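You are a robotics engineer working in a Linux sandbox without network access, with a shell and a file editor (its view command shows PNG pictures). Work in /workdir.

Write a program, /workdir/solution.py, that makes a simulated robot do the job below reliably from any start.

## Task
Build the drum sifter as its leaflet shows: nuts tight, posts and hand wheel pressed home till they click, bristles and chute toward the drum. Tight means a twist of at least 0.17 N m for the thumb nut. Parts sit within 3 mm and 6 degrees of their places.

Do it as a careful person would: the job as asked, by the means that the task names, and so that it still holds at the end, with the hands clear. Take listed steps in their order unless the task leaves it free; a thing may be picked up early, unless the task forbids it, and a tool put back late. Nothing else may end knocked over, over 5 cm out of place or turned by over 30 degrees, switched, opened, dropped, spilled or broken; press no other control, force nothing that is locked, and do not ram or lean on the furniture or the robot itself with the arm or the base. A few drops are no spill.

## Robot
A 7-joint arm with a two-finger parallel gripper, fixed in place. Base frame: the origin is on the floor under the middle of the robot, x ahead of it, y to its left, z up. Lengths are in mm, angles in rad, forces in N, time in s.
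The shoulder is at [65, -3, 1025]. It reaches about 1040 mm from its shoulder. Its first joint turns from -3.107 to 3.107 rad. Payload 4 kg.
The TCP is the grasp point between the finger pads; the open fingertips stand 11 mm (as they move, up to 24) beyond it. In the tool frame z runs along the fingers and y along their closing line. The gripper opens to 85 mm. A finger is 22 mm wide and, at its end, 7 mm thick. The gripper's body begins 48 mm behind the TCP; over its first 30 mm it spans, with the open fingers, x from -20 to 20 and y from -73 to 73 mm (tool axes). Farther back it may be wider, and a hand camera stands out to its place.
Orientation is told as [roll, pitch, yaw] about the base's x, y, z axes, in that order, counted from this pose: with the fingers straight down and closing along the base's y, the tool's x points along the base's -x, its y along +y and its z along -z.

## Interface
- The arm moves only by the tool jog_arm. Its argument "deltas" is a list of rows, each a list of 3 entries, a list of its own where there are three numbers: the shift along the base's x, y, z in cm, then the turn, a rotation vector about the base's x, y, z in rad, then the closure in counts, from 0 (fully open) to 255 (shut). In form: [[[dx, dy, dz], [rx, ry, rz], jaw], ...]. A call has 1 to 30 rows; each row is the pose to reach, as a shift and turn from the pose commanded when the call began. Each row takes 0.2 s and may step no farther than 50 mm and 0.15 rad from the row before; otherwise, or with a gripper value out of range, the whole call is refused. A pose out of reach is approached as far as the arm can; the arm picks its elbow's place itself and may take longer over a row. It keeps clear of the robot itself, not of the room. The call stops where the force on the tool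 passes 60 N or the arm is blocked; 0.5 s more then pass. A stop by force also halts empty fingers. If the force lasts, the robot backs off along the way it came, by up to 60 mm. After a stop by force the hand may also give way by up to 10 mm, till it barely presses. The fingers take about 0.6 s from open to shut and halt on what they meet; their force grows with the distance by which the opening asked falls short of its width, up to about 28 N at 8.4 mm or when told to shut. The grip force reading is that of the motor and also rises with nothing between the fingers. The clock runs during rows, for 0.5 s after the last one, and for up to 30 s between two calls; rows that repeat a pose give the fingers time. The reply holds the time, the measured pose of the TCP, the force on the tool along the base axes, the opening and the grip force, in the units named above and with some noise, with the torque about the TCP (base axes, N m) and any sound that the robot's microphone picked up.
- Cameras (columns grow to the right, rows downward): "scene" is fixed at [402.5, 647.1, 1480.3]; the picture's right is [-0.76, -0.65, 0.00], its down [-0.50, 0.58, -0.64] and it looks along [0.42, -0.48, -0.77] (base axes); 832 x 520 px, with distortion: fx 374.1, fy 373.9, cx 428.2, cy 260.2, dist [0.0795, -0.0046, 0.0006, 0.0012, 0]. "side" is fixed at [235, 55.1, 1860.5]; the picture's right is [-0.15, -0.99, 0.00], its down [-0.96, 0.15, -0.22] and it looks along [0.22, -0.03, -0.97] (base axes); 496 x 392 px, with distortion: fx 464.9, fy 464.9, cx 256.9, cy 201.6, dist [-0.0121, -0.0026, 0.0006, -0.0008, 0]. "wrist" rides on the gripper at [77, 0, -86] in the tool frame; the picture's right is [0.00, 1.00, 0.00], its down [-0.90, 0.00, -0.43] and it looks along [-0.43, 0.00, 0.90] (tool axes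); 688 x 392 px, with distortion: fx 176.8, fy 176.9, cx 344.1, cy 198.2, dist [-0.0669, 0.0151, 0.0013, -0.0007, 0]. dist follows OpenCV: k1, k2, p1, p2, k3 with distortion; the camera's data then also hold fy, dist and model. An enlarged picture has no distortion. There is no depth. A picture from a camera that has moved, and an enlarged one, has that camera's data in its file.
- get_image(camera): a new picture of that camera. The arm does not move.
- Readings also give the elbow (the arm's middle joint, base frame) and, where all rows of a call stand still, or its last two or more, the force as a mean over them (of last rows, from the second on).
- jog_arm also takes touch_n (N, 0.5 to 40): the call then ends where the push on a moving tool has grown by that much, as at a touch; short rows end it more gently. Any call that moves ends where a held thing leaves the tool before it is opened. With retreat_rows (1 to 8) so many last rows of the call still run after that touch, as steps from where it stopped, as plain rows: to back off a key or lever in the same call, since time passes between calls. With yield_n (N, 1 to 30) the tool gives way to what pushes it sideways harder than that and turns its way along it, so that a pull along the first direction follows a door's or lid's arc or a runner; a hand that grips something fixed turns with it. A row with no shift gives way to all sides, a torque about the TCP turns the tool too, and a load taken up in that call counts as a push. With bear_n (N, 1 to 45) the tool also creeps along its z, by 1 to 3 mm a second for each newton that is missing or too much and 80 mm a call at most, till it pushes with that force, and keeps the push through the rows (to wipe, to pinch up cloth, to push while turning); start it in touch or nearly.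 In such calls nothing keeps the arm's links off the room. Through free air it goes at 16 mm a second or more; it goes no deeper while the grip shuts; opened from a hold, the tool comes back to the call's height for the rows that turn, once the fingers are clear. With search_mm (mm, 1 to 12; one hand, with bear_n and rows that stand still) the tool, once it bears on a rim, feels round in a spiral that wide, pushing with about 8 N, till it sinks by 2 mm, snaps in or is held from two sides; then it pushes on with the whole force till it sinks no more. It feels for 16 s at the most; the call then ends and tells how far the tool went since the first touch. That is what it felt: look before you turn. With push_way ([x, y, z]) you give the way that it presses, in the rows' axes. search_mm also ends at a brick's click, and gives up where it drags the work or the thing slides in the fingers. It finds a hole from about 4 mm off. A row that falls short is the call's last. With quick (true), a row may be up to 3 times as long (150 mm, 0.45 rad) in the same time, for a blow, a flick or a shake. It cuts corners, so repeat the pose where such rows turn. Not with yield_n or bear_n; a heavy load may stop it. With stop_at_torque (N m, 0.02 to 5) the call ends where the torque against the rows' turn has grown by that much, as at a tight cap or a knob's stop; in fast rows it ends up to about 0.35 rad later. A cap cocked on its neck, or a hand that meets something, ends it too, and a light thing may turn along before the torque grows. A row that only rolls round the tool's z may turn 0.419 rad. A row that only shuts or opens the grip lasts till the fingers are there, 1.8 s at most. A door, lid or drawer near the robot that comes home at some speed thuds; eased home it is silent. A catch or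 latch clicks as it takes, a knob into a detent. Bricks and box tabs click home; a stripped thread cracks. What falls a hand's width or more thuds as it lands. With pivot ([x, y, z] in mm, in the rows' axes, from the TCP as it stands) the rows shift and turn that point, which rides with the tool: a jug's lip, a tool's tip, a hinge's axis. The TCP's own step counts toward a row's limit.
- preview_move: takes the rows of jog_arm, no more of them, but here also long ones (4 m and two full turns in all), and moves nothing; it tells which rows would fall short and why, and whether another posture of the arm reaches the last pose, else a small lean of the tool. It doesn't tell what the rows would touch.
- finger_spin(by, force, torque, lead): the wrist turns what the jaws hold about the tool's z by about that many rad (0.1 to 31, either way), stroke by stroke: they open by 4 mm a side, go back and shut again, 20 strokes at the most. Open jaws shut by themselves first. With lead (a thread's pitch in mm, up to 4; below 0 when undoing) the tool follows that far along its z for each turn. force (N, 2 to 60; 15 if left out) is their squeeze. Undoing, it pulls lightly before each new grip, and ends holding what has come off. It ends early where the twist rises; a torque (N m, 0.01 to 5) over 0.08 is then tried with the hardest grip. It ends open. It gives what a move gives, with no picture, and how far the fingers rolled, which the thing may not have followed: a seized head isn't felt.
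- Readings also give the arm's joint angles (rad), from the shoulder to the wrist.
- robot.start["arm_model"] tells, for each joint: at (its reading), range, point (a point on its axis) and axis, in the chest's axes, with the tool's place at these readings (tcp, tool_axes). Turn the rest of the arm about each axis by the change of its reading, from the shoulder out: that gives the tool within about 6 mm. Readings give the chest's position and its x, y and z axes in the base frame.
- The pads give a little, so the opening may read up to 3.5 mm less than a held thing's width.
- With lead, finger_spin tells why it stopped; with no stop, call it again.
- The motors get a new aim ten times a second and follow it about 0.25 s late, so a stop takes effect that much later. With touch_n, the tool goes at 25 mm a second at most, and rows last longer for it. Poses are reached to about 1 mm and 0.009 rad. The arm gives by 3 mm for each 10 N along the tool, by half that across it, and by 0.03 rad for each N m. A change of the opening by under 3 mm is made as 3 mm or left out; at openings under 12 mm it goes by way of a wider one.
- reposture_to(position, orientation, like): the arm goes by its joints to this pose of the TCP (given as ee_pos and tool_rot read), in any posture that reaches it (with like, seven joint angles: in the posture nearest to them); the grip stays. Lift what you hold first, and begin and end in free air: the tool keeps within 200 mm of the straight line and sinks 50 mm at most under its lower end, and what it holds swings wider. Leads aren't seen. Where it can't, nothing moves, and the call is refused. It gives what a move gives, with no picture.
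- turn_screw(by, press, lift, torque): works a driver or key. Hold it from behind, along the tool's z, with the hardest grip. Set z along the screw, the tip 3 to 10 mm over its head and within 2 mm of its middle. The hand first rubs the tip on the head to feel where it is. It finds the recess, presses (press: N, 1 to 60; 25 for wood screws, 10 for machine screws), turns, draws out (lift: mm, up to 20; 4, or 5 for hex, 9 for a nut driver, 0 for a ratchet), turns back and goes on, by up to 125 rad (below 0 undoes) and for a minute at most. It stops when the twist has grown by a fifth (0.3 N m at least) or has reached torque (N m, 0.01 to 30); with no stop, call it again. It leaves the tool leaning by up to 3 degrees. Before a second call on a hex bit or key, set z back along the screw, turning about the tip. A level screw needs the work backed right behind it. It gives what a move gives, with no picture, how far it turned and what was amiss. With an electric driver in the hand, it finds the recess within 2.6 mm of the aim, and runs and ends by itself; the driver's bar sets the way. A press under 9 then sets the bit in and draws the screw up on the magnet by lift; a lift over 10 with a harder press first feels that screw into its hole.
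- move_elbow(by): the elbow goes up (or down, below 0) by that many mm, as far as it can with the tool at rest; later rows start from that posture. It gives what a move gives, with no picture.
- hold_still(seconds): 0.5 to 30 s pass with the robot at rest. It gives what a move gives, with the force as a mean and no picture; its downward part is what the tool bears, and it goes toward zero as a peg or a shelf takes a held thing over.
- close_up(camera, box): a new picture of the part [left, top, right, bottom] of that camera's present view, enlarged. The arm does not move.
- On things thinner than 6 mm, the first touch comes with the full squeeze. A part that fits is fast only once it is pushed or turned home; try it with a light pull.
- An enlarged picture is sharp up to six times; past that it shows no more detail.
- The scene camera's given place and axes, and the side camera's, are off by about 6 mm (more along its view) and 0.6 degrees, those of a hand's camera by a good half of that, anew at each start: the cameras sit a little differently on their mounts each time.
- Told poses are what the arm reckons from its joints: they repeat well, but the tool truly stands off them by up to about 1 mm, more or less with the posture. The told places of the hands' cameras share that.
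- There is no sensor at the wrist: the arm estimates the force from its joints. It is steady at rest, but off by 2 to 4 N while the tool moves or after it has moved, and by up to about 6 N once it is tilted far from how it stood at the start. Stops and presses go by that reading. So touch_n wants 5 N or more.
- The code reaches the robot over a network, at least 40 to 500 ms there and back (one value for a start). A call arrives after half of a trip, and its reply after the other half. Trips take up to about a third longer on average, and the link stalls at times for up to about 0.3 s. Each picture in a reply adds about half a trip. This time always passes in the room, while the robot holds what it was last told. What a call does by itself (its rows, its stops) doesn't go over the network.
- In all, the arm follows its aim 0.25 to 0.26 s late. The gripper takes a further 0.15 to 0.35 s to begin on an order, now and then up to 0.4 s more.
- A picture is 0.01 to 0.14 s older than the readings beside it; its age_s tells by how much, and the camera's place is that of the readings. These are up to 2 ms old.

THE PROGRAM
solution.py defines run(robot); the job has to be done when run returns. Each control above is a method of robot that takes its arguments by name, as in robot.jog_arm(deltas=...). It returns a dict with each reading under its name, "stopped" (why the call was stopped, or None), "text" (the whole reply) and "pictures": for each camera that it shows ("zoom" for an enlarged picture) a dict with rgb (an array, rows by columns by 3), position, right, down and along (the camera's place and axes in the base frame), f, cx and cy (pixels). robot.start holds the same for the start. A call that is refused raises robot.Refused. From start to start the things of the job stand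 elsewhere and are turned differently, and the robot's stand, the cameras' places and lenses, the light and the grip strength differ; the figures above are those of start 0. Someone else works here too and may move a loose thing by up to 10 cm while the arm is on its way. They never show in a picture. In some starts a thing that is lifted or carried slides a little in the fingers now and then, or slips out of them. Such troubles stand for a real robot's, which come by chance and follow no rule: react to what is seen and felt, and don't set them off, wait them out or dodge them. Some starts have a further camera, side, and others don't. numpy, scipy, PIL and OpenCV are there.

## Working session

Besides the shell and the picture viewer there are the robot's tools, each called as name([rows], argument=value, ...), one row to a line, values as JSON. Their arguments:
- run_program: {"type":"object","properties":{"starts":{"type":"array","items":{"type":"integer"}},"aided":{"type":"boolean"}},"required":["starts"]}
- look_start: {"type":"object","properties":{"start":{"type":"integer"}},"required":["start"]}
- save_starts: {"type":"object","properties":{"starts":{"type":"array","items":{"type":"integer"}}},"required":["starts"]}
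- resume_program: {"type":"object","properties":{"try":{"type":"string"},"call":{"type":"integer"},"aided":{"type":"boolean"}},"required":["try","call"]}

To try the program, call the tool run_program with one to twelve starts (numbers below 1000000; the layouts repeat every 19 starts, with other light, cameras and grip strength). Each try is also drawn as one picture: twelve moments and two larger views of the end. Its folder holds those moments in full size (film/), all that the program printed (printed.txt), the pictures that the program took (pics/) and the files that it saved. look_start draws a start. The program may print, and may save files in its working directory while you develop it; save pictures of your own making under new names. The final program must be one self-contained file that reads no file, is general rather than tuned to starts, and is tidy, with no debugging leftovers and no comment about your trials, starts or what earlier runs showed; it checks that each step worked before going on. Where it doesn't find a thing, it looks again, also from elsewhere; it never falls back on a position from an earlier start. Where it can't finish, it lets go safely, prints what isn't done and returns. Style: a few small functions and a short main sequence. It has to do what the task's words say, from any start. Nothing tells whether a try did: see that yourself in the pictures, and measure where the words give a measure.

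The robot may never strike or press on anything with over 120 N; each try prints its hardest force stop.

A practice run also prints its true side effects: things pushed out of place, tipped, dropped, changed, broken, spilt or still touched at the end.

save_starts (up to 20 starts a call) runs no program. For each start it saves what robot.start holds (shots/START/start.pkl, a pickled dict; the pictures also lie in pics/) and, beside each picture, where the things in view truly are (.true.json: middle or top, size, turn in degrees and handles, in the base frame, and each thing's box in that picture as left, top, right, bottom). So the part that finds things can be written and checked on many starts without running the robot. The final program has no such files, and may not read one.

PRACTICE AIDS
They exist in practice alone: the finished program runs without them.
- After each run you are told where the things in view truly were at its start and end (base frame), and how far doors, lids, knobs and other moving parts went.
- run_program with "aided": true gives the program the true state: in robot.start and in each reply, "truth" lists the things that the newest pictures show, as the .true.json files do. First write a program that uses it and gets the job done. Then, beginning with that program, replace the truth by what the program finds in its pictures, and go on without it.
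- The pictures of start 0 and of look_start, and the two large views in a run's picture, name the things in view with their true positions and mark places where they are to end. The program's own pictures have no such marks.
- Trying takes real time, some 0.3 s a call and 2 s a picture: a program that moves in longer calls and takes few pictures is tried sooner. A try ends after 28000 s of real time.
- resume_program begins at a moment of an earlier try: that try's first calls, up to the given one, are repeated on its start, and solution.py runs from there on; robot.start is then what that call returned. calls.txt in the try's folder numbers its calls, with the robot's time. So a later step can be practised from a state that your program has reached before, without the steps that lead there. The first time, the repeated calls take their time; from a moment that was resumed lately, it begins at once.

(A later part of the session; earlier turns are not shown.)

```bash
cd /workdir; cat src/30_view.py src/40_find.py
```

```text
# ---------------------------------------------------------------- pictures

COLOURS = {  # by redness, yellowness and lightness, each counted from the table's wood
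    'teal': lambda r, y, v: (r < -0.28) & (abs(y + 0.1) < 0.22),
    'blue': lambda r, y, v: (r < -0.1) & (y < -0.4),
    'pink': lambda r, y, v: (abs(r - 0.28) < 0.28) & (y < -0.13) & (r - y > 0.28),
    'red': lambda r, y, v: (r > 0.42) & (y < 0.3),
    'brown': lambda r, y, v: (abs(r - 0.45 * y - 0.18) < 0.11) & (abs(y - 0.2) < 0.35),
    'yellow': lambda r, y, v: (r > -0.17) & (y - r > 0.3) & (y + 0.25 * v > 0.2),
    'white': lambda r, y, v: (abs(r + 0.2) < 0.16) & (abs(y + 0.23) < 0.14) & (v > 0),
    'black': lambda r, y, v: (abs(r + 0.13) < 0.15) & (abs(y + 0.2) < 0.16) & (v < 0.1),
    'grey': lambda r, y, v: (abs(r + 0.17) < 0.15) & (abs(y + 0.22) < 0.16) & (v > -0.9),
    'wood': lambda r, y, v: (abs(r - 0.4 * y) < 0.07) & (abs(y - 0.11) < 0.2)}


def hues(rgb):
    return np.log(rgb.astype('f4') + 8) @ np.array([[1, -1, 0], [0, 1, -1], [1 / 3] * 3], 'f4').T


def wood_of(pictures):
    """The commonest light hue."""
    samples = np.concatenate([hues(picture['rgb'][::6, ::6]).reshape(-1, 3) for picture in pictures])
    wood = np.median(samples[samples[:, 2] > np.median(samples[:, 2])], 0)
    for _ in range(3):
        wood = np.median(samples[norm((samples - wood) * [1, 1, 0.2], axis=1) < 0.1], 0)
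    return wood


def blurred(image, blur):
    return cv2.GaussianBlur(image.astype('f4'), (0, 0), blur)


def sample(image, uv):
    return cv2.remap(image, uv.astype('f4'), None, cv2.INTER_LINEAR)


def camera_pose(picture):
    axes = np.array([picture['right'], picture['down'], picture['along']]).T
    return nudge([*picture['position'], *Rotation.from_matrix(axes).as_rotvec()])


class View:
    """An enlarged picture of the wrist camera; mount is the error of that camera's told place."""

    def __init__(self, picture, mount, wood, hand=np.zeros((0, 4, 3))):
        self.f, self.middle = float(picture['f']), np.array([picture['cx'], picture['cy']], 'f4')
        self.told = camera_pose(picture)
        self.camera, self.maps = self.told @ mount, {}
        self.screens, self.fingers = apply(inv(self.camera), hand), len(hand)
        self.rgb, self.hue = picture['rgb'], hues(blurred(picture['rgb'], 0.8)) - wood
        self.log = blurred(np.log(self.rgb + 20.0), 0.6)

    def mask(self, colour):
        return COLOURS[colour](*self.hue.transpose(2, 0, 1))

    @cached_property
    def ridges(self):
        """The thinned edges: their strength times the cosine and sine of twice their direction."""
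        dx, dy = (cv2.Sobel(self.log, -1, *order, scale=0.25) for order in ((1, 0), (0, 1)))
        thin = cv2.Canny((dx * 1000).astype('i2'), (dy * 1000).astype('i2'), 40, 60, L2gradient=True) > 0
        tensor = np.dstack([(dx * dx - dy * dy).sum(2), 2 * (dx * dy).sum(2)])
        return tensor * (thin / (norm(tensor, axis=2) + 0.12 ** 2))[..., None].astype('f4')

    def spots(self, shape):
        """The shape's colour, counting less amid a patch that is too large for the shape."""
        mask = self.mask(shape.colour).astype('f4')
        return mask * np.clip(1.6 - 1.6 * cv2.blur(mask, (int(shape.patch * self.f / 170),) * 2), 0.03, 1)

    def clues(self, shape, blur):
        """Blurred maps of the edges, one of the shape's colour and one that is full all over, in thousandths."""
        if (shape, blur) not in self.maps:
            edges, tint = blurred(self.ridges, blur) * blur * 2.5, blurred(self.spots(shape), blur)
            edges /= np.maximum(norm(edges, axis=2, keepdims=True), 1)
            self.maps[shape, blur] = (1000 * np.dstack([edges, tint, np.ones_like(tint)])).astype('i2')
        return self.maps[shape, blur]

    def pixels(self, points):
        return points[..., :2] * (self.f / np.maximum(points[..., 2:], 1)) + self.middle

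    def shows(self, points, radius=0):
        """Whether points, given in the camera's axes, lie within a radius of what the picture shows."""
        half = np.array(self.rgb.shape[1::-1]) / 2
        beyond = (abs(self.pixels(points) - half) - half + 3).max(-1)
        return (beyond * points[..., 2] < radius * self.f) & (points[..., 2] > 20)

    def screen(self, shape, T):
        """Takes note of a thing that may hide others."""
        self.screens = np.concatenate([self.screens, apply(inv(self.camera) @ T, shape.walls)])

    def erase(self, shape, T):
        """Takes a known thing's colours out, so that it isn't taken for another."""
        quads = apply(inv(self.camera) @ T, shape.quads)
        for quad in self.pixels(quads[(quads[..., 2] > 20).all(1) & self.shows(quads, 100).any(1)]).round().astype('i4'):
            cv2.polylines(cv2.fillConvexPoly(self.hue, quad, (0, 0, 0)), [quad], True, (0, 0, 0), 4)

    def bares(self, shape, poses):
        """At which of the poses the middle of the shape is in the picture, and behind nothing but the hand."""
        points = apply(inv(self.camera), middles(shape, poses))
        bare = self.shows(points, shape.radius * 0.7)
        bare[bare] = ~hidden(points[bare], self.screens[self.fingers:])
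        return bare

    def steps(self, uv, normal, reach):
        """Offsets and weights of the steps in colour along short lines across expected edges."""
        along = np.arange(-reach - 2, reach + 3.0)
        grid = (uv[:, None, None] + along[:, None, None] * normal[:, None, None]
                + np.array([[-1.2], [0], [1.2]]) * (normal[:, ::-1] * [1, -1])[:, None, None])
        lines = cv2.remap(self.log, grid.astype('f4').reshape(len(uv), -1, 2), None, cv2.INTER_LINEAR,
                          borderMode=cv2.BORDER_REPLICATE).reshape(len(uv), len(along), 3, 3).mean(2)
        slope = norm(lines[:, 2:] - lines[:, :-2], axis=2)
        a, b, c = slope[:, :-2], slope[:, 1:-1], slope[:, 2:]
        offset = along[2:-2] + np.clip(0.5 * (a - c) / np.minimum(a - 2 * b + c, -1e-6), -0.5, 0.5)
        return offset, np.where((b > a) & (b >= c), b * b / (b * b + 0.12 ** 2), 0)


def hidden(points, quads):
    """Which points lie behind some quad, seen from the origin."""
    normal = unit(areas(quads))
    level = (normal * quads[:, 0]).sum(1)
    quads, normal, level = (a[level < 0].astype('f4') for a in (quads, normal, level))
    points = points.T.astype('f4')
    covered = normal @ points < level[:, None] - 0.8
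    for k in range(4):
        covered &= np.cross(quads[:, k], quads[:, (k + 1) % 4]) @ points <= 0
    return covered.any(0)


def in_sight(shape, view, M, points, facing):
    """Indices of the points that the view shows of the shape at M in its axes, thinned out as they face it less."""
    points = apply(M, points)
    index = np.flatnonzero((facing > np.arange(len(points)) * 0.618 % 1) & view.shows(points))
    return index[~hidden(points[index], np.concatenate([apply(M, shape.quads), view.screens]))]


def outline(shape, view, M):
    """The edge points in sight, their pixels, and the directions across the edges there."""
    rays = unit(inv(M)[:3, 3] - shape.edge)
    a, b = np.einsum('nkj,nj->kn', shape.normals, rays) > 0
    facing = np.where(shape.sharp, a | b, a != b) * 1.2 * norm(np.cross(rays, shape.tangent), axis=1)
    index = in_sight(shape, view, M, shape.edge, facing)
    points = shape.edge[index]
    uv = view.pixels(apply(M, points))
    return points, uv, unit(view.pixels(apply(M, points + 0.1 * shape.tangent[index])) - uv)[:, ::-1] * [1, -1]


def fit(sightings, place, spread, reaches=(6, 3, 2)):
    """The parameters x at which the edges of (shape, view) pairs, put at place(x), match their pictures."""
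    spread = np.array(spread, float) + 1e-6
    x = np.zeros(len(spread))
    for reach in reaches:
        seen = [(k, view, *outline(shape, view, M)) for k, ((shape, view), M) in enumerate(zip(sightings, place(x)))]
        seen = [item for item in seen if len(item[2])]
        if not seen:
            break

        def moved(x):
            M = place(x)
            return np.concatenate([((view.pixels(apply(M[k], points)) - uv) * normal).sum(1)
                                   for k, view, points, uv, normal in seen])
        offset, weight = map(np.concatenate, zip(*[view.steps(uv, n, reach + 1) for _, view, _, uv, n in seen]))
        now = moved(x)
        slopes = np.array([(moved(x + 1e-3 * step) - now) / 1e-3 for step in np.diag(spread)]).T
        for blur in np.geomspace(reach / 2, max(reach / 6, 0.7), 8):
            error = offset - moved(x)[:, None]
            share = weight * np.exp(-0.5 * (error / blur) ** 2)
            share /= (share.sum(1, keepdims=True) + 0.15) * 8 * blur ** 2
            stiffness = (slopes.T * share.sum(1)) @ slopes + np.eye(len(x))
            x = x + spread * np.linalg.solve(stiffness, slopes.T @ (share * error).sum(1) - x / spread)
    return x


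def refine(shape, T, views, spread, frame=None, reaches=(6, 3, 2)):
    """Fits a pose; spread tells how far it may shift and turn in the axes of a frame, by default about its middle."""
    frame = shift(*apply(T, shape.centre)) if frame is None else frame
    eyes, inner = np.reshape([inv(view.camera) @ frame for view in views], (-1, 4, 4)), inv(frame) @ T
    x = fit([(shape, view) for view in views], lambda x: eyes @ (nudge(x) @ inner), spread, reaches)
    return frame @ nudge(x) @ inner


# ---------------------------------------------------------------- finding shapes

RESTS = np.array([turn(), turn(x=pi), turn(x=pi / 2), turn(x=-pi / 2), turn(y=pi / 2), turn(y=-pi / 2)])
FLIPS = product(steps_about('z', 4), RESTS)


def lowest(shape, poses):
    return (poses[..., 2, :3] @ shape.corners.T).min(-1) + poses[..., 2, 3]


def guesses(shape, view, levels):
    """Poses at rest on one of the levels that put a painted point on a pixel of the shape's colour."""
    uv = RANDOM.permutation(np.argwhere(view.spots(shape) ** 2 > RANDOM.random(view.rgb.shape[:2]))[:, ::-1])[:12000]
    n, eye = len(uv), view.camera[:3, 3]
    angles = RANDOM.normal(size=(n, 3)) * [0.3, 0.3, 0] * (RANDOM.random((n, 1)) < 0.2 * shape.tips)
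    T = nudge(np.c_[np.zeros((n, 3)), angles]) @ nudge(np.c_[np.zeros((n, 5)), RANDOM.uniform(-pi, pi, n)])
    T = T @ RESTS[RANDOM.choice(6, n, p=[0.5] + [0.1] * 5) * shape.tips]
    T[:, 2, 3] = RANDOM.choice(levels, n) - lowest(shape, T)
    spots = ((T[:, 2, :3] @ shape.paint_normal.T > shape.least_up) * RANDOM.random((n, len(shape.paint)))).argmax(1)
    points = np.einsum('nij,nj->ni', T[:, :3, :3], shape.paint[spots]) + T[:, :3, 3]
    rays = np.c_[(uv - view.middle) / view.f, np.ones(n)] @ view.camera[:3, :3].T
    points -= eye + rays * ((points[:, 2] - eye[2]) / np.minimum(rays[:, 2], -0.1))[:, None]
    T[:, :2, 3] = -points[:, :2]
    return T[view.bares(shape, T)]


def mean_of(values, shown, chosen):
    return (values * chosen).sum(1) / ((shown * chosen).sum(1) + 2)


def rate(shape, poses, views, blur):
    """How well each of many poses agrees with the pictures: edges along its own, its colour within and not around."""
    if len(poses) > 1500:
        return np.concatenate([rate(shape, half, views, blur) for half in np.array_split(poses, 2)])
    total, weight = np.zeros((2, len(poses)))
    edge, normals, sharp = shape.edge[shape.few], shape.normals[shape.few], shape.sharp[shape.few]
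    points = np.concatenate([edge, edge + shape.tangent[shape.few], edge + 6 * unit(normals.sum(1)), shape.paint])
    points, cuts = np.c_[points, np.ones(len(points))].T.astype('f4'), len(edge) * np.arange(1, 4)
    for view in views:
        near = view.bares(shape, poses)
        if not near.any():
            continue
        M = (inv(view.camera) @ poses[near]).astype('f4')
        eye = -np.einsum('nji,nj->ni', M[:, :3, :3], M[:, :3, 3])
        uv, ahead, around, within = np.split(view.pixels((M[:, :3] @ points).transpose(0, 2, 1)), cuts, 1)
        (cos2, sin2, _, shown), around, within = (
            sample(view.clues(shape, blur), pixels).transpose(2, 0, 1) * np.float32(0.001) for pixels in (uv, around, within))
        a, b, facing = (eye @ n.T > (n * p).sum(1) for n, p in
                        [(normals[:, 0], edge), (normals[:, 1], edge), (shape.paint_normal, shape.paint)])
        dx, dy = (ahead - uv).transpose(2, 0, 1)
        match = np.maximum((cos2 * (dy * dy - dx * dx) - 2 * sin2 * dx * dy) / (dx * dx + dy * dy + 1e-6), -0.2)
        colour = (mean_of(*within[2:], facing & (poses[near, 2, :3] @ shape.paint_normal.T > shape.least_up))
                  - 0.8 * mean_of(*around[2:], (a != b) & shape.painted[shape.few]))
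        total[near] += shown.mean(1) * colour.clip(0) * (mean_of(match, shown, np.where(sharp, a | b, a != b)) + blur / 20)
        weight[near] += shown.mean(1)
    return total / (weight + 1.5)


def distinct(shape, poses, scores, count):
    """The best poses, no two of which look alike."""
    R = poses[:, :3, :3]
    spread = R @ np.cov(shape.edge.T) @ R.transpose(0, 2, 1) / shape.radius
    marks = np.c_[middles(shape, poses), place_of(poses, shape.paint.mean(0)), spread.reshape(-1, 9)]
    order, kept = np.argsort(-scores), []
    while len(order) and len(kept) < count:
        kept.append(order[0])
        order = order[norm(marks[order] - marks[order[0]], axis=1) > shape.radius / 6 + 1]
    return poses[kept]


def climb(shape, poses, views, levels, freedom, frame=np.eye(4)):
    """Shakes the poses, ever less, and keeps what rates better; freedom tells how often along and about a frame's axes."""
    for size in np.geomspace(1, 0.1, 14) * (3 + shape.radius / 6):
        steps = RANDOM.normal(size=(len(poses), 24, 6)) * size * np.repeat([1, 1.5 / shape.radius], 3)
        steps *= RANDOM.random(steps.shape) < freedom
        steps[:, 0] = 0
        motions, centres = about(shift(*-place_of(frame)) @ frame, nudge(steps)), middles(shape, poses)[:, None]
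        motions[..., :3, 3] += centres - (motions[..., :3, :3] @ centres[..., None])[..., 0]
        trials = motions @ poses[:, None]
        low = lowest(shape, trials)
        trials[..., 2, 3] += np.clip(low, min(levels) - 3, max(levels) + 5) - low
        scores = rate(shape, trials.reshape(-1, 4, 4), views, 3 if size > 2.5 else 1.5).reshape(len(poses), -1)
        poses = trials[np.arange(len(poses)), scores.argmax(1)]
    return poses, scores.max(1)


def support(shape, T, views, trust=0.2):
    """From 0 to 1: how far the pictures bear out the edges and, where it isn't taken on trust, the colour."""
    scores, weights = [], []
    for view in views:
        M = inv(view.camera) @ T
        points, uv, normal = outline(shape, view, M)
        facing = 1.5 * (unit(inv(M)[:3, 3] - shape.paint) * shape.paint_normal).sum(1)
        paint = shape.paint[in_sight(shape, view, M, shape.paint, facing * (shape.paint_normal @ T[2, :3] > shape.least_up))]
        if len(points) > 5:
            tint = sample(view.clues(shape, 1.5), view.pixels(apply(M, paint))[None])[..., 2].mean() if len(paint) else 0
            offset, weight = view.steps(uv, normal, 3)
            match = (weight * np.exp(-0.5 * (offset / (0.5 + 0.4 * view.f / norm(middles(shape, M)))) ** 2)).max(1)
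            scores.append(match.mean() * min(trust + tint / 1000, 1))
            weights.append(len(points) / shape.sharp.sum())
    return np.dot(scores, weights) / (sum(weights) + 0.1)


def settle(shape, T, views):
    """The fitted pose and its support; the shape is taken to rest on a face unless the pictures say otherwise."""
    views = [view for view in views if view.shows(middles(shape, inv(view.camera) @ T), shape.radius / 2)]
    free = refine(shape, T, views, [4, 4, 4] + [4 / shape.radius * shape.tips] * 2 + [4 / shape.radius])
    axes = np.concatenate([free[:3, :3].T, -free[:3, :3].T])
    level = about(shift(*middles(shape, free)), swing(axes[axes[:, 2].argmax()], UP)) @ free
    level = refine(shape, level, views, [2, 2, 2, 0, 0, 2 / shape.radius], reaches=(4, 2))
    found = (level, support(shape, level, views)), (free, support(shape, free, views) * (0.98 - 2.5 / shape.radius))
    return max(found, key=lambda f: f[1])


def find(shape, views, levels, allowed):
    """The best of the allowed poses, and its support."""
    poses = np.concatenate([guesses(shape, view, levels) for view in views])
    poses = RANDOM.permutation(poses[allowed(poses)])[:15000]
    if not len(poses):
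        return None, 0
    freedom = [0.6, 0.6, 0.3, 0.3 * shape.tips, 0.3 * shape.tips, 0.6]
    poses, scores = climb(shape, distinct(shape, poses, rate(shape, poses, views, 3), 40), views, levels, freedom)
    flips = about(shift(*shape.paint.mean(0)), FLIPS if shape.tips else FLIPS[::6])
    poses = product(distinct(shape, poses, scores * allowed(poses), 6), flips)
    poses, scores = climb(shape, distinct(shape, poses, rate(shape, poses, views, 3), 24), views, levels, freedom)
    found = [settle(shape, T, views) for T in distinct(shape, poses, scores * allowed(poses), 5)]
    for view in views:
        view.maps.clear()
    return max(((T, score * allowed(T[None])[0]) for T, score in found), key=lambda f: f[1])


def find_held(shape, T, view, pads):
    """The pose of a thing that was at T between the pads, and may have slid or swung there; and its support."""
    freedom = np.array([0.7, 0, 0.7, 0, 0.7, 0])
    steps = RANDOM.normal(size=(4000, 6)) * [16, 0, 10, 0, 0.3, 0] * (RANDOM.random((4000, 6)) < freedom)
    poses = about(pads, nudge(steps)) @ T
    poses, scores = climb(shape, distinct(shape, poses, rate(shape, poses, [view], 6), 16), [view], (0, 9999), freedom, pads)
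    poses = [refine(shape, T, [view], [1.5, 0.7, 1, 0.01, 0.015, 0.01], pads, (8, 4, 2))] + [
        refine(shape, pose, [view], [3, 0.7, 3, 0.02, 0.06, 0.02], pads, (10, 6, 3, 2))
        for pose in [T, *distinct(shape, poses, scores, 4)]]
    slips = about(inv(pads), poses @ inv(T))
    odds = np.r_[1, 0.85 / (1 + (norm(place_of(slips), axis=1) / 60) ** 2 + norm(rotvec(slips), axis=1) ** 2)[1:]]
    found = [(pose, support(shape, pose, [view], 0.6) * odd) for pose, odd in zip(poses, odds)]
    log_hold(shape, T, view, pads, found)  # dev
    return max(found, key=lambda f: f[1])


def calibrate(base, views, known):
    """The error of the camera's told place, and the base's pose, that suit the views and the known (shape, view, pose)."""
    eyes, fixed = inv([view.told for view in views]), [inv(view.told) @ T for _, view, T in known]

    def place(x):
        return inv(nudge(x[:6])) @ np.array([*eyes @ base @ nudge([*x[6:9], 0, 0, x[9]]), *fixed])
    x = fit([(BASE, view) for view in views] + [sighting[:2] for sighting in known], place,
            [3] * 3 + [0.006] * 3 + [8] * 3 + [0.02], (20, 14, 9, 6, 3, 2))
    return nudge(x[:6]), base @ nudge([*x[6:9], 0, 0, x[9]])
```

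```bash
cd /workdir; cat src/50_arm.py src/60_bench.py
```

```text
# ---------------------------------------------------------------- the arm and its hand

DOWN = turn(y=pi)
SHOULDER, UPPER_ARM, FOREARM, WRIST = np.array([60, 0, 1025]), 420.8, 314.4, 309.5
OPEN = 85.3
BAN = 1000  # the cost of what can't be done


def fingertip(width):
    """How far the fingertips stand beyond the TCP."""
    return np.sqrt(57.15 ** 2 - (width / 2 - 4.9) ** 2) - 32.6


def hand_boxes(width):
    """Fingers, links, body and camera in the tool's axes, each by its lower and upper bounds in x, y and z."""
    h, t = width / 2, fingertip(width)
    finger = [(-11, 11, h, h + 7.5, t - 38, t), (-8, 8, h + 7.5, h + 13, t - 38, t - 6),
              (-14, 14, h + 2, h + 32, t - 58, t - 41), (-17.5, 17.5, 12, max(62, h + 32), -92, t - 55)]
    return np.array(finger + [(x0, x1, -y1, -y0, z0, z1) for x0, x1, y0, y1, z0, z1 in finger] + [
        (-20, 20, -42, 42, -103, -49), (-40, 40, -40, 40, -220, -103), (-56, -36, -12, 12, -122, -84),
        (63, 100, -13, 13, -116, -84), (36, 70, -13, 13, -128, -103), (33, 78, -46, 46, -166, -146)])


@lru_cache(None)
def hand(width):
    """The hand's walls, and points all over them."""
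    lofts = [block(*box) for box in hand_boxes(width)]
    walls = np.concatenate([quads_of(loft).reshape(-1, 4, 3) for loft in lofts])
    tips = scatter(lofts[:2] + lofts[4:6], 300)[0]
    return Hand(walls, np.concatenate([np.unique(walls.reshape(-1, 3), axis=0), tips, scatter(lofts, 900)[0]]))


Hand = namedtuple('Hand', 'walls cloud')
PADS = Shape('black', [apply(side @ shift(0, OPEN / 2, fingertip(OPEN)), block(-11, 11, 0, 7, -37.5, 0))
                       for side in steps_about('z', 2)])


def posture(poses):
    """For tool poses: the arm's heading, the forearm's pitch, the three wrist joints and the elbow's bend."""
    x, y, z = (place_of(poses, (0, 0, -WRIST)) - SHOULDER).T
    bend = np.arccos(np.clip((x * x + y * y + z * z - UPPER_ARM ** 2 - FOREARM ** 2) / (2 * UPPER_ARM * FOREARM), -1, 1))
    pitch = np.arctan2(np.hypot(x, y), z) + np.arctan2(UPPER_ARM * np.sin(bend), FOREARM + UPPER_ARM * np.cos(bend))
    forearm = np.c_[np.arctan2(y, x), pitch]
    M = Rotation.from_euler('ZY', forearm).inv().as_matrix() @ poses[:, :3, :3]
    return np.c_[forearm, np.arctan2(M[:, 1, 2], M[:, 0, 2]), np.arccos(M[:, 2, 2].clip(-1, 1)),
                 np.arctan2(-M[:, 2, 1], M[:, 2, 0]), bend]


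def strain(poses):
    """A cost that rises toward the joints' limits and is prohibitive beyond them."""
    joints = posture(poses)[:, 2:]
    excess = np.maximum([-1.2, 0.55, -1.7, 0.55] - joints, joints - [1.2, 1.75, 1.7, 2.25]) / [0.7, 0.25, 0.9, 0.3]
    return (2 * excess.clip(0) ** 2 + BAN * ((joints < [-2.6, 0.15, -2.6, 0.25]) | (joints > [2.6, 2, 2.6, 2.52]))).sum(1)


def line(start, end, step):
    """Poses straight from start to end, so many mm apart at most."""
    way = np.r_[place_of(end) - place_of(start), rotvec(end @ inv(start))]
    count = int(max(norm(way[:3]) / step, norm(way[3:]) / 0.135)) + 1
    return about(shift(*place_of(start)), nudge(np.outer(np.arange(1, count + 1) / count, way))) @ start


def route(start, end):
    """Poses along a straight line; the tool turns as it would by its joints."""
    ends = posture(np.array([start, end]))
    for count in range(1, 200):
        share = np.linspace(0, 1, count + 1)[:, None]
        joints = ends[0] + share * (ends[1] - ends[0])
        turns = Rotation.from_euler('ZY', joints[:, :2]) * Rotation.from_euler('ZYZ', joints[:, 2:5] + [0, 0, pi])
        if norm(place_of(end) - place_of(start)) < 38 * count and (turns[1:] * turns[:-1].inv()).magnitude().max() < 0.13:
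            break
    return nudge(np.c_[place_of(start) + share * (place_of(end) - place_of(start)), turns.as_rotvec()])


class Arm:
    def __init__(self, robot):
        self.robot, self.closure, self.clicks = robot, 0, 0
        self.note(robot.start)
        self.lens = robot.start['pictures']['wrist']
        self.camera = inv(self.pose) @ camera_pose(self.lens)

    def note(self, reply):
        self.pose = nudge([*reply['ee_pos'], *Rotation.from_euler('xyz', reply['tool_rot']).as_rotvec()]) @ DOWN
        self.width, self.joints, self.stopped = reply['gripper_width'], reply['joint angles'], reply['stopped'] or ''
        self.clicks += bool(re.search('heard.*(snap|click)', reply['text']))
        log_reply(reply)  # dev

    def follow(self, poses, **options):
        """Goes through the poses; false where the arm was stopped or fell short."""
        self.note(self.robot.jog_arm(deltas=[[*self.way_to(T), self.closure] for T in poses[:30]], **options))
        cm, rad = norm(self.way_to(poses[:30][-1]), axis=1)
        return not self.stopped and cm < 1 and rad < 0.06 and (len(poses) <= 30 or self.follow(poses[29:], **options))

    def way_to(self, T):
        return ((place_of(T) - place_of(self.pose)) / 10).tolist(), rotvec(T @ inv(self.pose)).tolist()

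    def straighten(self):
        """Brings the elbow back on top where it has drifted to one side."""
        if abs(self.joints[2]) > 0.4:
            self.note(self.robot.move_elbow(by=200))

    def slide(self, target, step=20, **options):
        return self.follow(line(self.pose, target, step), **options)

    def grip(self, width):
        self.closure = int(np.clip(255 * (1 - width / OPEN), 0, 255))
        self.follow([self.pose])

    def feel(self, way, force, spiral):
        """Presses on and feels round for the hole."""
        self.follow([self.pose] * 3, bear_n=force, search_mm=spiral, push_way=list(map(float, way)))

    def picture(self, point, radius):
        """An enlarged picture of what lies within a radius of a point."""
        x, y, z = apply(inv(self.pose @ self.camera), point)
        lens, size = self.lens, np.array(self.lens['rgb'].shape[1::-1])
        half = size / 2 * np.clip(radius / max(z, 1) * lens['f'] / (size[1] / 2), 0.2, 0.6)
        middle = np.clip(np.array([x, y]) / max(z, 1) * lens['f'] + [lens['cx'], lens['cy']], half, size - half)
        box = np.r_[middle - half, middle + half].astype(int).tolist()
        return self.robot.close_up(camera='wrist', box=box)['pictures']['zoom']


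# ---------------------------------------------------------------- what is on the table

class Relief:
    """The heights of things as seen from above, in cells of 1 mm, and the same with ever wider margins."""
    CORNER, SIZE = np.array([-300, -800]), (1800, 1500)

    def __init__(self, things, table, clutter):
        quads = np.concatenate([apply(T, shape.quads) for shape, T in things])
        quads = quads[np.argsort(quads[..., 2].max(1))]
        self.heights, self.clutter = np.full(self.SIZE, table, 'f4'), clutter + np.float32(table)
        for cells, top in zip(self.cells(quads), quads[..., 2].max(1)):
            cv2.fillConvexPoly(self.heights, cells, max(float(top), table))

    @cached_property
    def wide(self):
        return cv2.dilate(np.maximum(self.heights, self.clutter), np.ones((37, 37)))

    @cached_property
    def margins(self):
        return [cv2.dilate(self.heights, cv2.getStructuringElement(cv2.MORPH_ELLIPSE, (n, n))) for n in (1, 3, 7, 13)]

    @classmethod
    def cells(cls, points):
        return np.clip(points[..., :2] - cls.CORNER + 0.5, 0, np.array(cls.SIZE[::-1]) - 1).astype('i4')

    def depths(self, poses, points, maps):
        """For each map and pose: how far the deepest of the points lies under the heights."""
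        if len(poses) > 500:
            return np.hstack([self.depths(half, points, maps) for half in np.array_split(poses, 2)])
        points = (poses[:, :3].astype('f4') @ np.c_[points, np.ones(len(points))].T.astype('f4')).transpose(0, 2, 1)
        cells = self.cells(points)
        index = cells[..., 1] * self.SIZE[1] + cells[..., 0]
        return np.array([(heights.take(index) - points[..., 2]).max(1) for heights in maps])

    def crowding(self, poses, points):
        """A cost for coming near things, and a ban on running into them."""
        *depths, clutter = self.depths(poses, points, self.margins + [self.clutter])
        nearness = np.clip((np.array(depths) + [[0.5], [1.5], [2.5], [4]]) / 1.5, 0, 1)
        return BAN * (depths[0] > 2) + [40, 15, 6, 2] @ nearness + clutter.clip(0, 40) / 4


def carve(views, table):
    """Heights of unknown things: of places where no view looks through to plain wood."""
    rows, columns = np.mgrid[2:Relief.SIZE[0]:4, 2:Relief.SIZE[1]:4]
    ground = np.dstack([columns + Relief.CORNER[0], rows + Relief.CORNER[1], np.full(rows.shape, table)])
    levels = np.arange(6, 70, 4)
    votes = np.zeros((len(levels), *rows.shape), 'f4')
    for view in views:
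        busy = cv2.dilate((~view.mask('wood') | (norm(view.ridges, axis=2) > 0.3)).astype('f4'), np.ones((5, 5)))
        ballot = np.where(view.hue.any(2), 4 * busy - 3, 0).astype('f4')
        points, up = apply(inv(view.camera), ground).astype('f4'), view.camera[2, :3].astype('f4')
        for vote, level in zip(votes, levels):
            vote += sample(ballot, view.pixels(points + float(level) * up))
    heights = ((votes > 1.5) * levels[:, None, None]).max(0).astype('f4')
    return cv2.resize(heights, Relief.SIZE[::-1], interpolation=cv2.INTER_NEAREST)


class Thing:
    def __init__(self, shape):
        self.shape, self.pose, self.doubts, self.mounted = shape, None, [], False

    @property
    def middle(self):
        return middles(self.shape, self.pose)


WALL = Shape('white', [block(-900, 900, 350, 400, 0, 700)])
GAZES = product(steps_about('z', 16), [turn(x=a) @ turn(y=b) @ DOWN for a in (-0.5, 0, 0.5) for b in np.arange(-2, 3) / 4])


class Bench:
    """Knows where things are, looks for them, and takes the arm between them."""

    def __init__(self, arm):
        self.arm, self.mount, self.table, self.wood = arm, np.eye(4), None, None
        self.base, self.leaflet, self.parts = Thing(BASE), Thing(LEAFLET), []
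        self.clutter = np.full(Relief.SIZE, 170, 'f4')
        self.spot = None  # a clear place on the table
        self.held, self.hold, self.span = None, None, 0  # the part in the hand, its pose there and its width

    def things(self, *but):
        return [thing for thing in [self.base, self.leaflet, *self.parts] if thing.pose is not None and thing not in but]

    def relief(self, but=None):
        things = [(thing.shape, thing.pose) for thing in self.things(but, self.held)]
        return Relief(things + [(WALL, self.base.pose)], self.table, self.clutter)

    def awkward(self, poses):
        """Strain, and a ban on taking the wrist near the wall and its rail."""
        return strain(poses) + BAN * (place_of(inv(self.base.pose) @ poses, (0, 0, -WRIST))[:, 1] > 210)

    def bulk(self):
        """Points on the hand and on what it holds, in the tool's axes."""
        load = [apply(self.hold, self.held.shape.cloud[::4])] if self.held else []
        return np.concatenate([hand(round(self.arm.width)).cloud, *load])

    def travel(self, target):
        """Goes over everything to the target, coming down on it from above; false where the arm was held up."""
        self.arm.straighten()
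        path = route(self.arm.pose, target)
        relief, heights = self.relief(), path[:, 2, 3].copy()
        needed = heights + relief.depths(path, self.bulk(), [relief.wide])[0] + 18
        apart = abs(np.arange(len(path))[:, None] - np.arange(len(path)))
        path[:, 2, 3] = np.maximum(heights, (needed - 28 * (apart - 1).clip(0)).max(1))
        stops = [self.arm.pose, *path, target]
        return self.arm.follow(np.concatenate([line(a, b, 48) for a, b in zip(stops, stops[1:])] + [[target]]))

    def view(self, picture, subject, *fingers):
        """A view in which all known things but the subject hide what is behind them."""
        view = View(picture, self.mount, self.wood, *fingers)
        for thing in self.things(subject):
            if not (thing.mounted and subject.doubts and subject is self.base):
                view.screen(thing.shape, thing.pose)
            if thing is self.leaflet or thing.shape.colour == subject.shape.colour:
                view.erase(thing.shape, thing.pose)
        return view

    def glance(self, subject, point, radius):
        if self.held:
            self.held.pose = self.arm.pose @ self.hold
        return self.view(self.arm.picture(point, radius), subject, apply(self.arm.pose, hand(round(self.arm.width)).walls))

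    def circle(self, subject, count, distance, radius):
        """Views of a thing from several sides."""
        point, eye, relief = subject.middle, place_of(self.arm.camera), self.relief()
        rays = np.array([[-np.sin(a), 0, np.cos(a)] for a in (-0.1, 0.3)])
        poses = shift(*point) @ product(GAZES, [shift(*-eye - distance * k * ray) for ray in rays for k in (1, 1.3, 1.7)])
        poses = poses[self.awkward(poses) < BAN]
        sights = place_of(poses, eye) - point
        hiders = np.concatenate([apply(thing.pose, thing.shape.walls) for thing in self.things(subject, self.held)])
        blocked = [hidden(point - spot[None], hiders - spot)[0] for spot in point + sights]
        costs = (strain(poses) + 5 * norm(sights, axis=1) / distance + 12 * np.array(blocked) + 2 * poses[:, 2, 2]
                 + 30 * (0.75 - unit(sights)[:, 2]).clip(0) + 100 * (relief.depths(poses, self.bulk(), [relief.wide])[0] > -20))
        views = []
        for _ in range(count):
            best = np.argmin(costs + 0.5 * abs(posture(poses) - posture(self.arm.pose[None])).sum(1))
            self.travel(poses[best])
            views.append(self.glance(subject, point, radius))
            costs += 10 * np.exp((unit(sights) @ unit(sights[best]) - 1) / 0.12)
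        return views

    def sweep(self):
        """Pictures from two arcs high over the table."""
        arcs = [(a, 340, -0.3, pi / 2) for a in range(110, -56, -22)] + [(a, 560, 0, -pi / 2) for a in range(-55, 111, 11)]
        self.arm.slide(shift(z=1065 - self.arm.pose[2, 3]) @ self.arm.pose, 45)
        pictures = []
        for heading, reach, lean, side in arcs:
            pose = shift(*SHOULDER) @ turn(z=np.radians(heading)) @ shift(reach, 0, 40) @ turn(y=lean) @ turn(z=side) @ DOWN
            self.arm.straighten()
            self.arm.follow(route(self.arm.pose, pose)[1:])
            pictures.append(self.arm.robot.close_up(camera='wrist', box=[172, 14, 516, 210])['pictures']['zoom'])
        return pictures

    def find_base(self, pictures):
        """Finds the base and the leaflet behind it, and learns from the base how the camera sits."""
        self.wood = wood_of(pictures)
        views = [View(picture, np.eye(4), self.wood) for picture in pictures]
        base, score = find(BASE, views, np.arange(690, 800, 10), lambda poses: poses[:, 2, 2] > 0)
        if score < 0.2:
            return False
        views = [view for view in views if view.bares(BASE, base[None])[0]]
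        self.mount, self.base.pose = calibrate(base, views, [])
        self.table = self.base.pose[2, 3]
        self.leaflet.pose = find(LEAFLET, [self.view(picture, self.leaflet) for picture in pictures], [self.table + 3],
                                 lambda poses: (norm(place_of(poses) - place_of(base), axis=1) < 400)
                                 & (poses[:, :3, 1] @ base[:3, 1] > 0.95))[0]
        log('coarse', self.mount, self.base.pose)  # dev
        close = self.circle(self.base, 6, 230, 150)
        pads = View(self.arm.picture(place_of(self.arm.pose), 60), self.mount, self.wood)
        self.mount, self.base.pose = calibrate(self.base.pose, close + views[::3], [(PADS, pads, self.arm.pose)] * 3)
        self.table = self.base.pose[2, 3]
        log('fine', self.mount, self.base.pose); keep('calib', close + views + [pads])  # dev
        for view in close:
            view.camera = view.told @ self.mount
        log('support', support(BASE, self.base.pose, close)); pads.camera = pads.told @ self.mount; log_found(Thing(PADS), [(self.arm.pose, support(PADS, self.arm.pose, [pads]))], [pads], 'pads')  # dev
        return support(BASE, self.base.pose, close) > 0.3

    def seek(self, thing, views, reach=None):
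        """Looks for a thing within reach of where it was, or all over the table."""
        others = [other.middle for other in self.things(thing) if other.shape is thing.shape] + thing.doubts
        alike = KDTree(np.concatenate([[-UP]] + [apply(other.pose, other.shape.cloud) for other in self.things(thing)
                                                 if other.shape.colour == thing.shape.colour]))
        levels = self.table + np.array([0, 9] if thing.shape.tips else [0])
        if reach and thing.shape.tips:
            levels = [*levels, self.table + PLATE, lowest(thing.shape, thing.pose)]

        def allowed(poses):
            points = middles(thing.shape, poses)
            near = norm(points - thing.middle, axis=1) < reach if reach else (
                abs(apply(inv(self.base.pose), points)[:, :2]) < [620, 340]).all(1)
            return np.all([near, alike.query(points)[0] > 7] + [norm(points - other, axis=1) > 16 for other in others], 0)
        found = [find(thing.shape, views, levels, allowed)]
        if reach:
            found.append(settle(thing.shape, thing.pose, views))
        log_found(thing, found, views, reach)  # dev
        return max(found[::-1], key=lambda f: f[1])

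    def find_parts(self, pictures, parts):
        """Finds the parts one after the other; what is left in the pictures is clutter."""
        views = [View(picture, self.mount, self.wood) for picture in pictures]
        views = [view for view in views if view.mask('wood').mean() > 0.15]
        for thing in self.things(*parts) + parts:
            if thing in parts:
                thing.pose = self.seek(thing, views)[0]
            for view in views if thing.pose is not None else []:
                view.screen(thing.shape, thing.pose)
                view.erase(thing.shape, thing.pose)
        self.clutter = carve(views, self.table)

    def locate(self, thing):
        """Measures a thing from close by; where it isn't there, looks round from higher up, then everywhere."""
        radius = thing.shape.radius
        for scope in ('close', 'wide', 'close') + ('all', 'close') * 2 * (thing is not self.base):
            if scope == 'all':
                thing.doubts += [thing.middle] * (thing.pose is not None)
                self.find_parts(self.sweep(), [thing])
            elif scope == 'wide' and thing.pose is not None:
                pose, score = self.seek(thing, self.circle(thing, 3, 330, 220), 260)
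                thing.pose = pose if score > 0.25 else thing.pose
            elif thing.pose is not None:
                pose, score = self.seek(thing, self.circle(thing, 2, max(190, 1.6 * radius), radius + 35), radius + 40)
                if score > 0.33:
                    moved, thing.pose = norm(middles(thing.shape, pose) - thing.middle), pose
                    if moved < 25:
                        thing.doubts = []
                        return True
        return False

    def track_base(self, point):
        """Follows the base, and all that is on it; returns its pose as it looks from here, or None if that is unclear."""
        base, view = self.base, self.glance(self.base, point, 200)
        seen = refine(BASE, base.pose, [view], [2, 2, 0.8, 0.002, 0.002, 0.008], base.pose, (10, 6, 3, 2))
        log_found(base, [(seen, support(BASE, seen, [view]))], [view], 'track')  # dev
        if support(BASE, seen, [view]) > 0.17:
            self.move_base(seen)
            return seen

    def move_base(self, pose):
        self.base.pose = shift(*place_of(pose)[:2], self.table) @ turn(z=np.arctan2(pose[1, 0], pose[0, 0]))
        for part in self.parts:
            part.pose = self.base.pose @ part.place if part.mounted else part.pose

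    def locate_base(self):
        self.base.doubts = [-UP]
        self.locate(self.base)
        self.move_base(self.base.pose)
```

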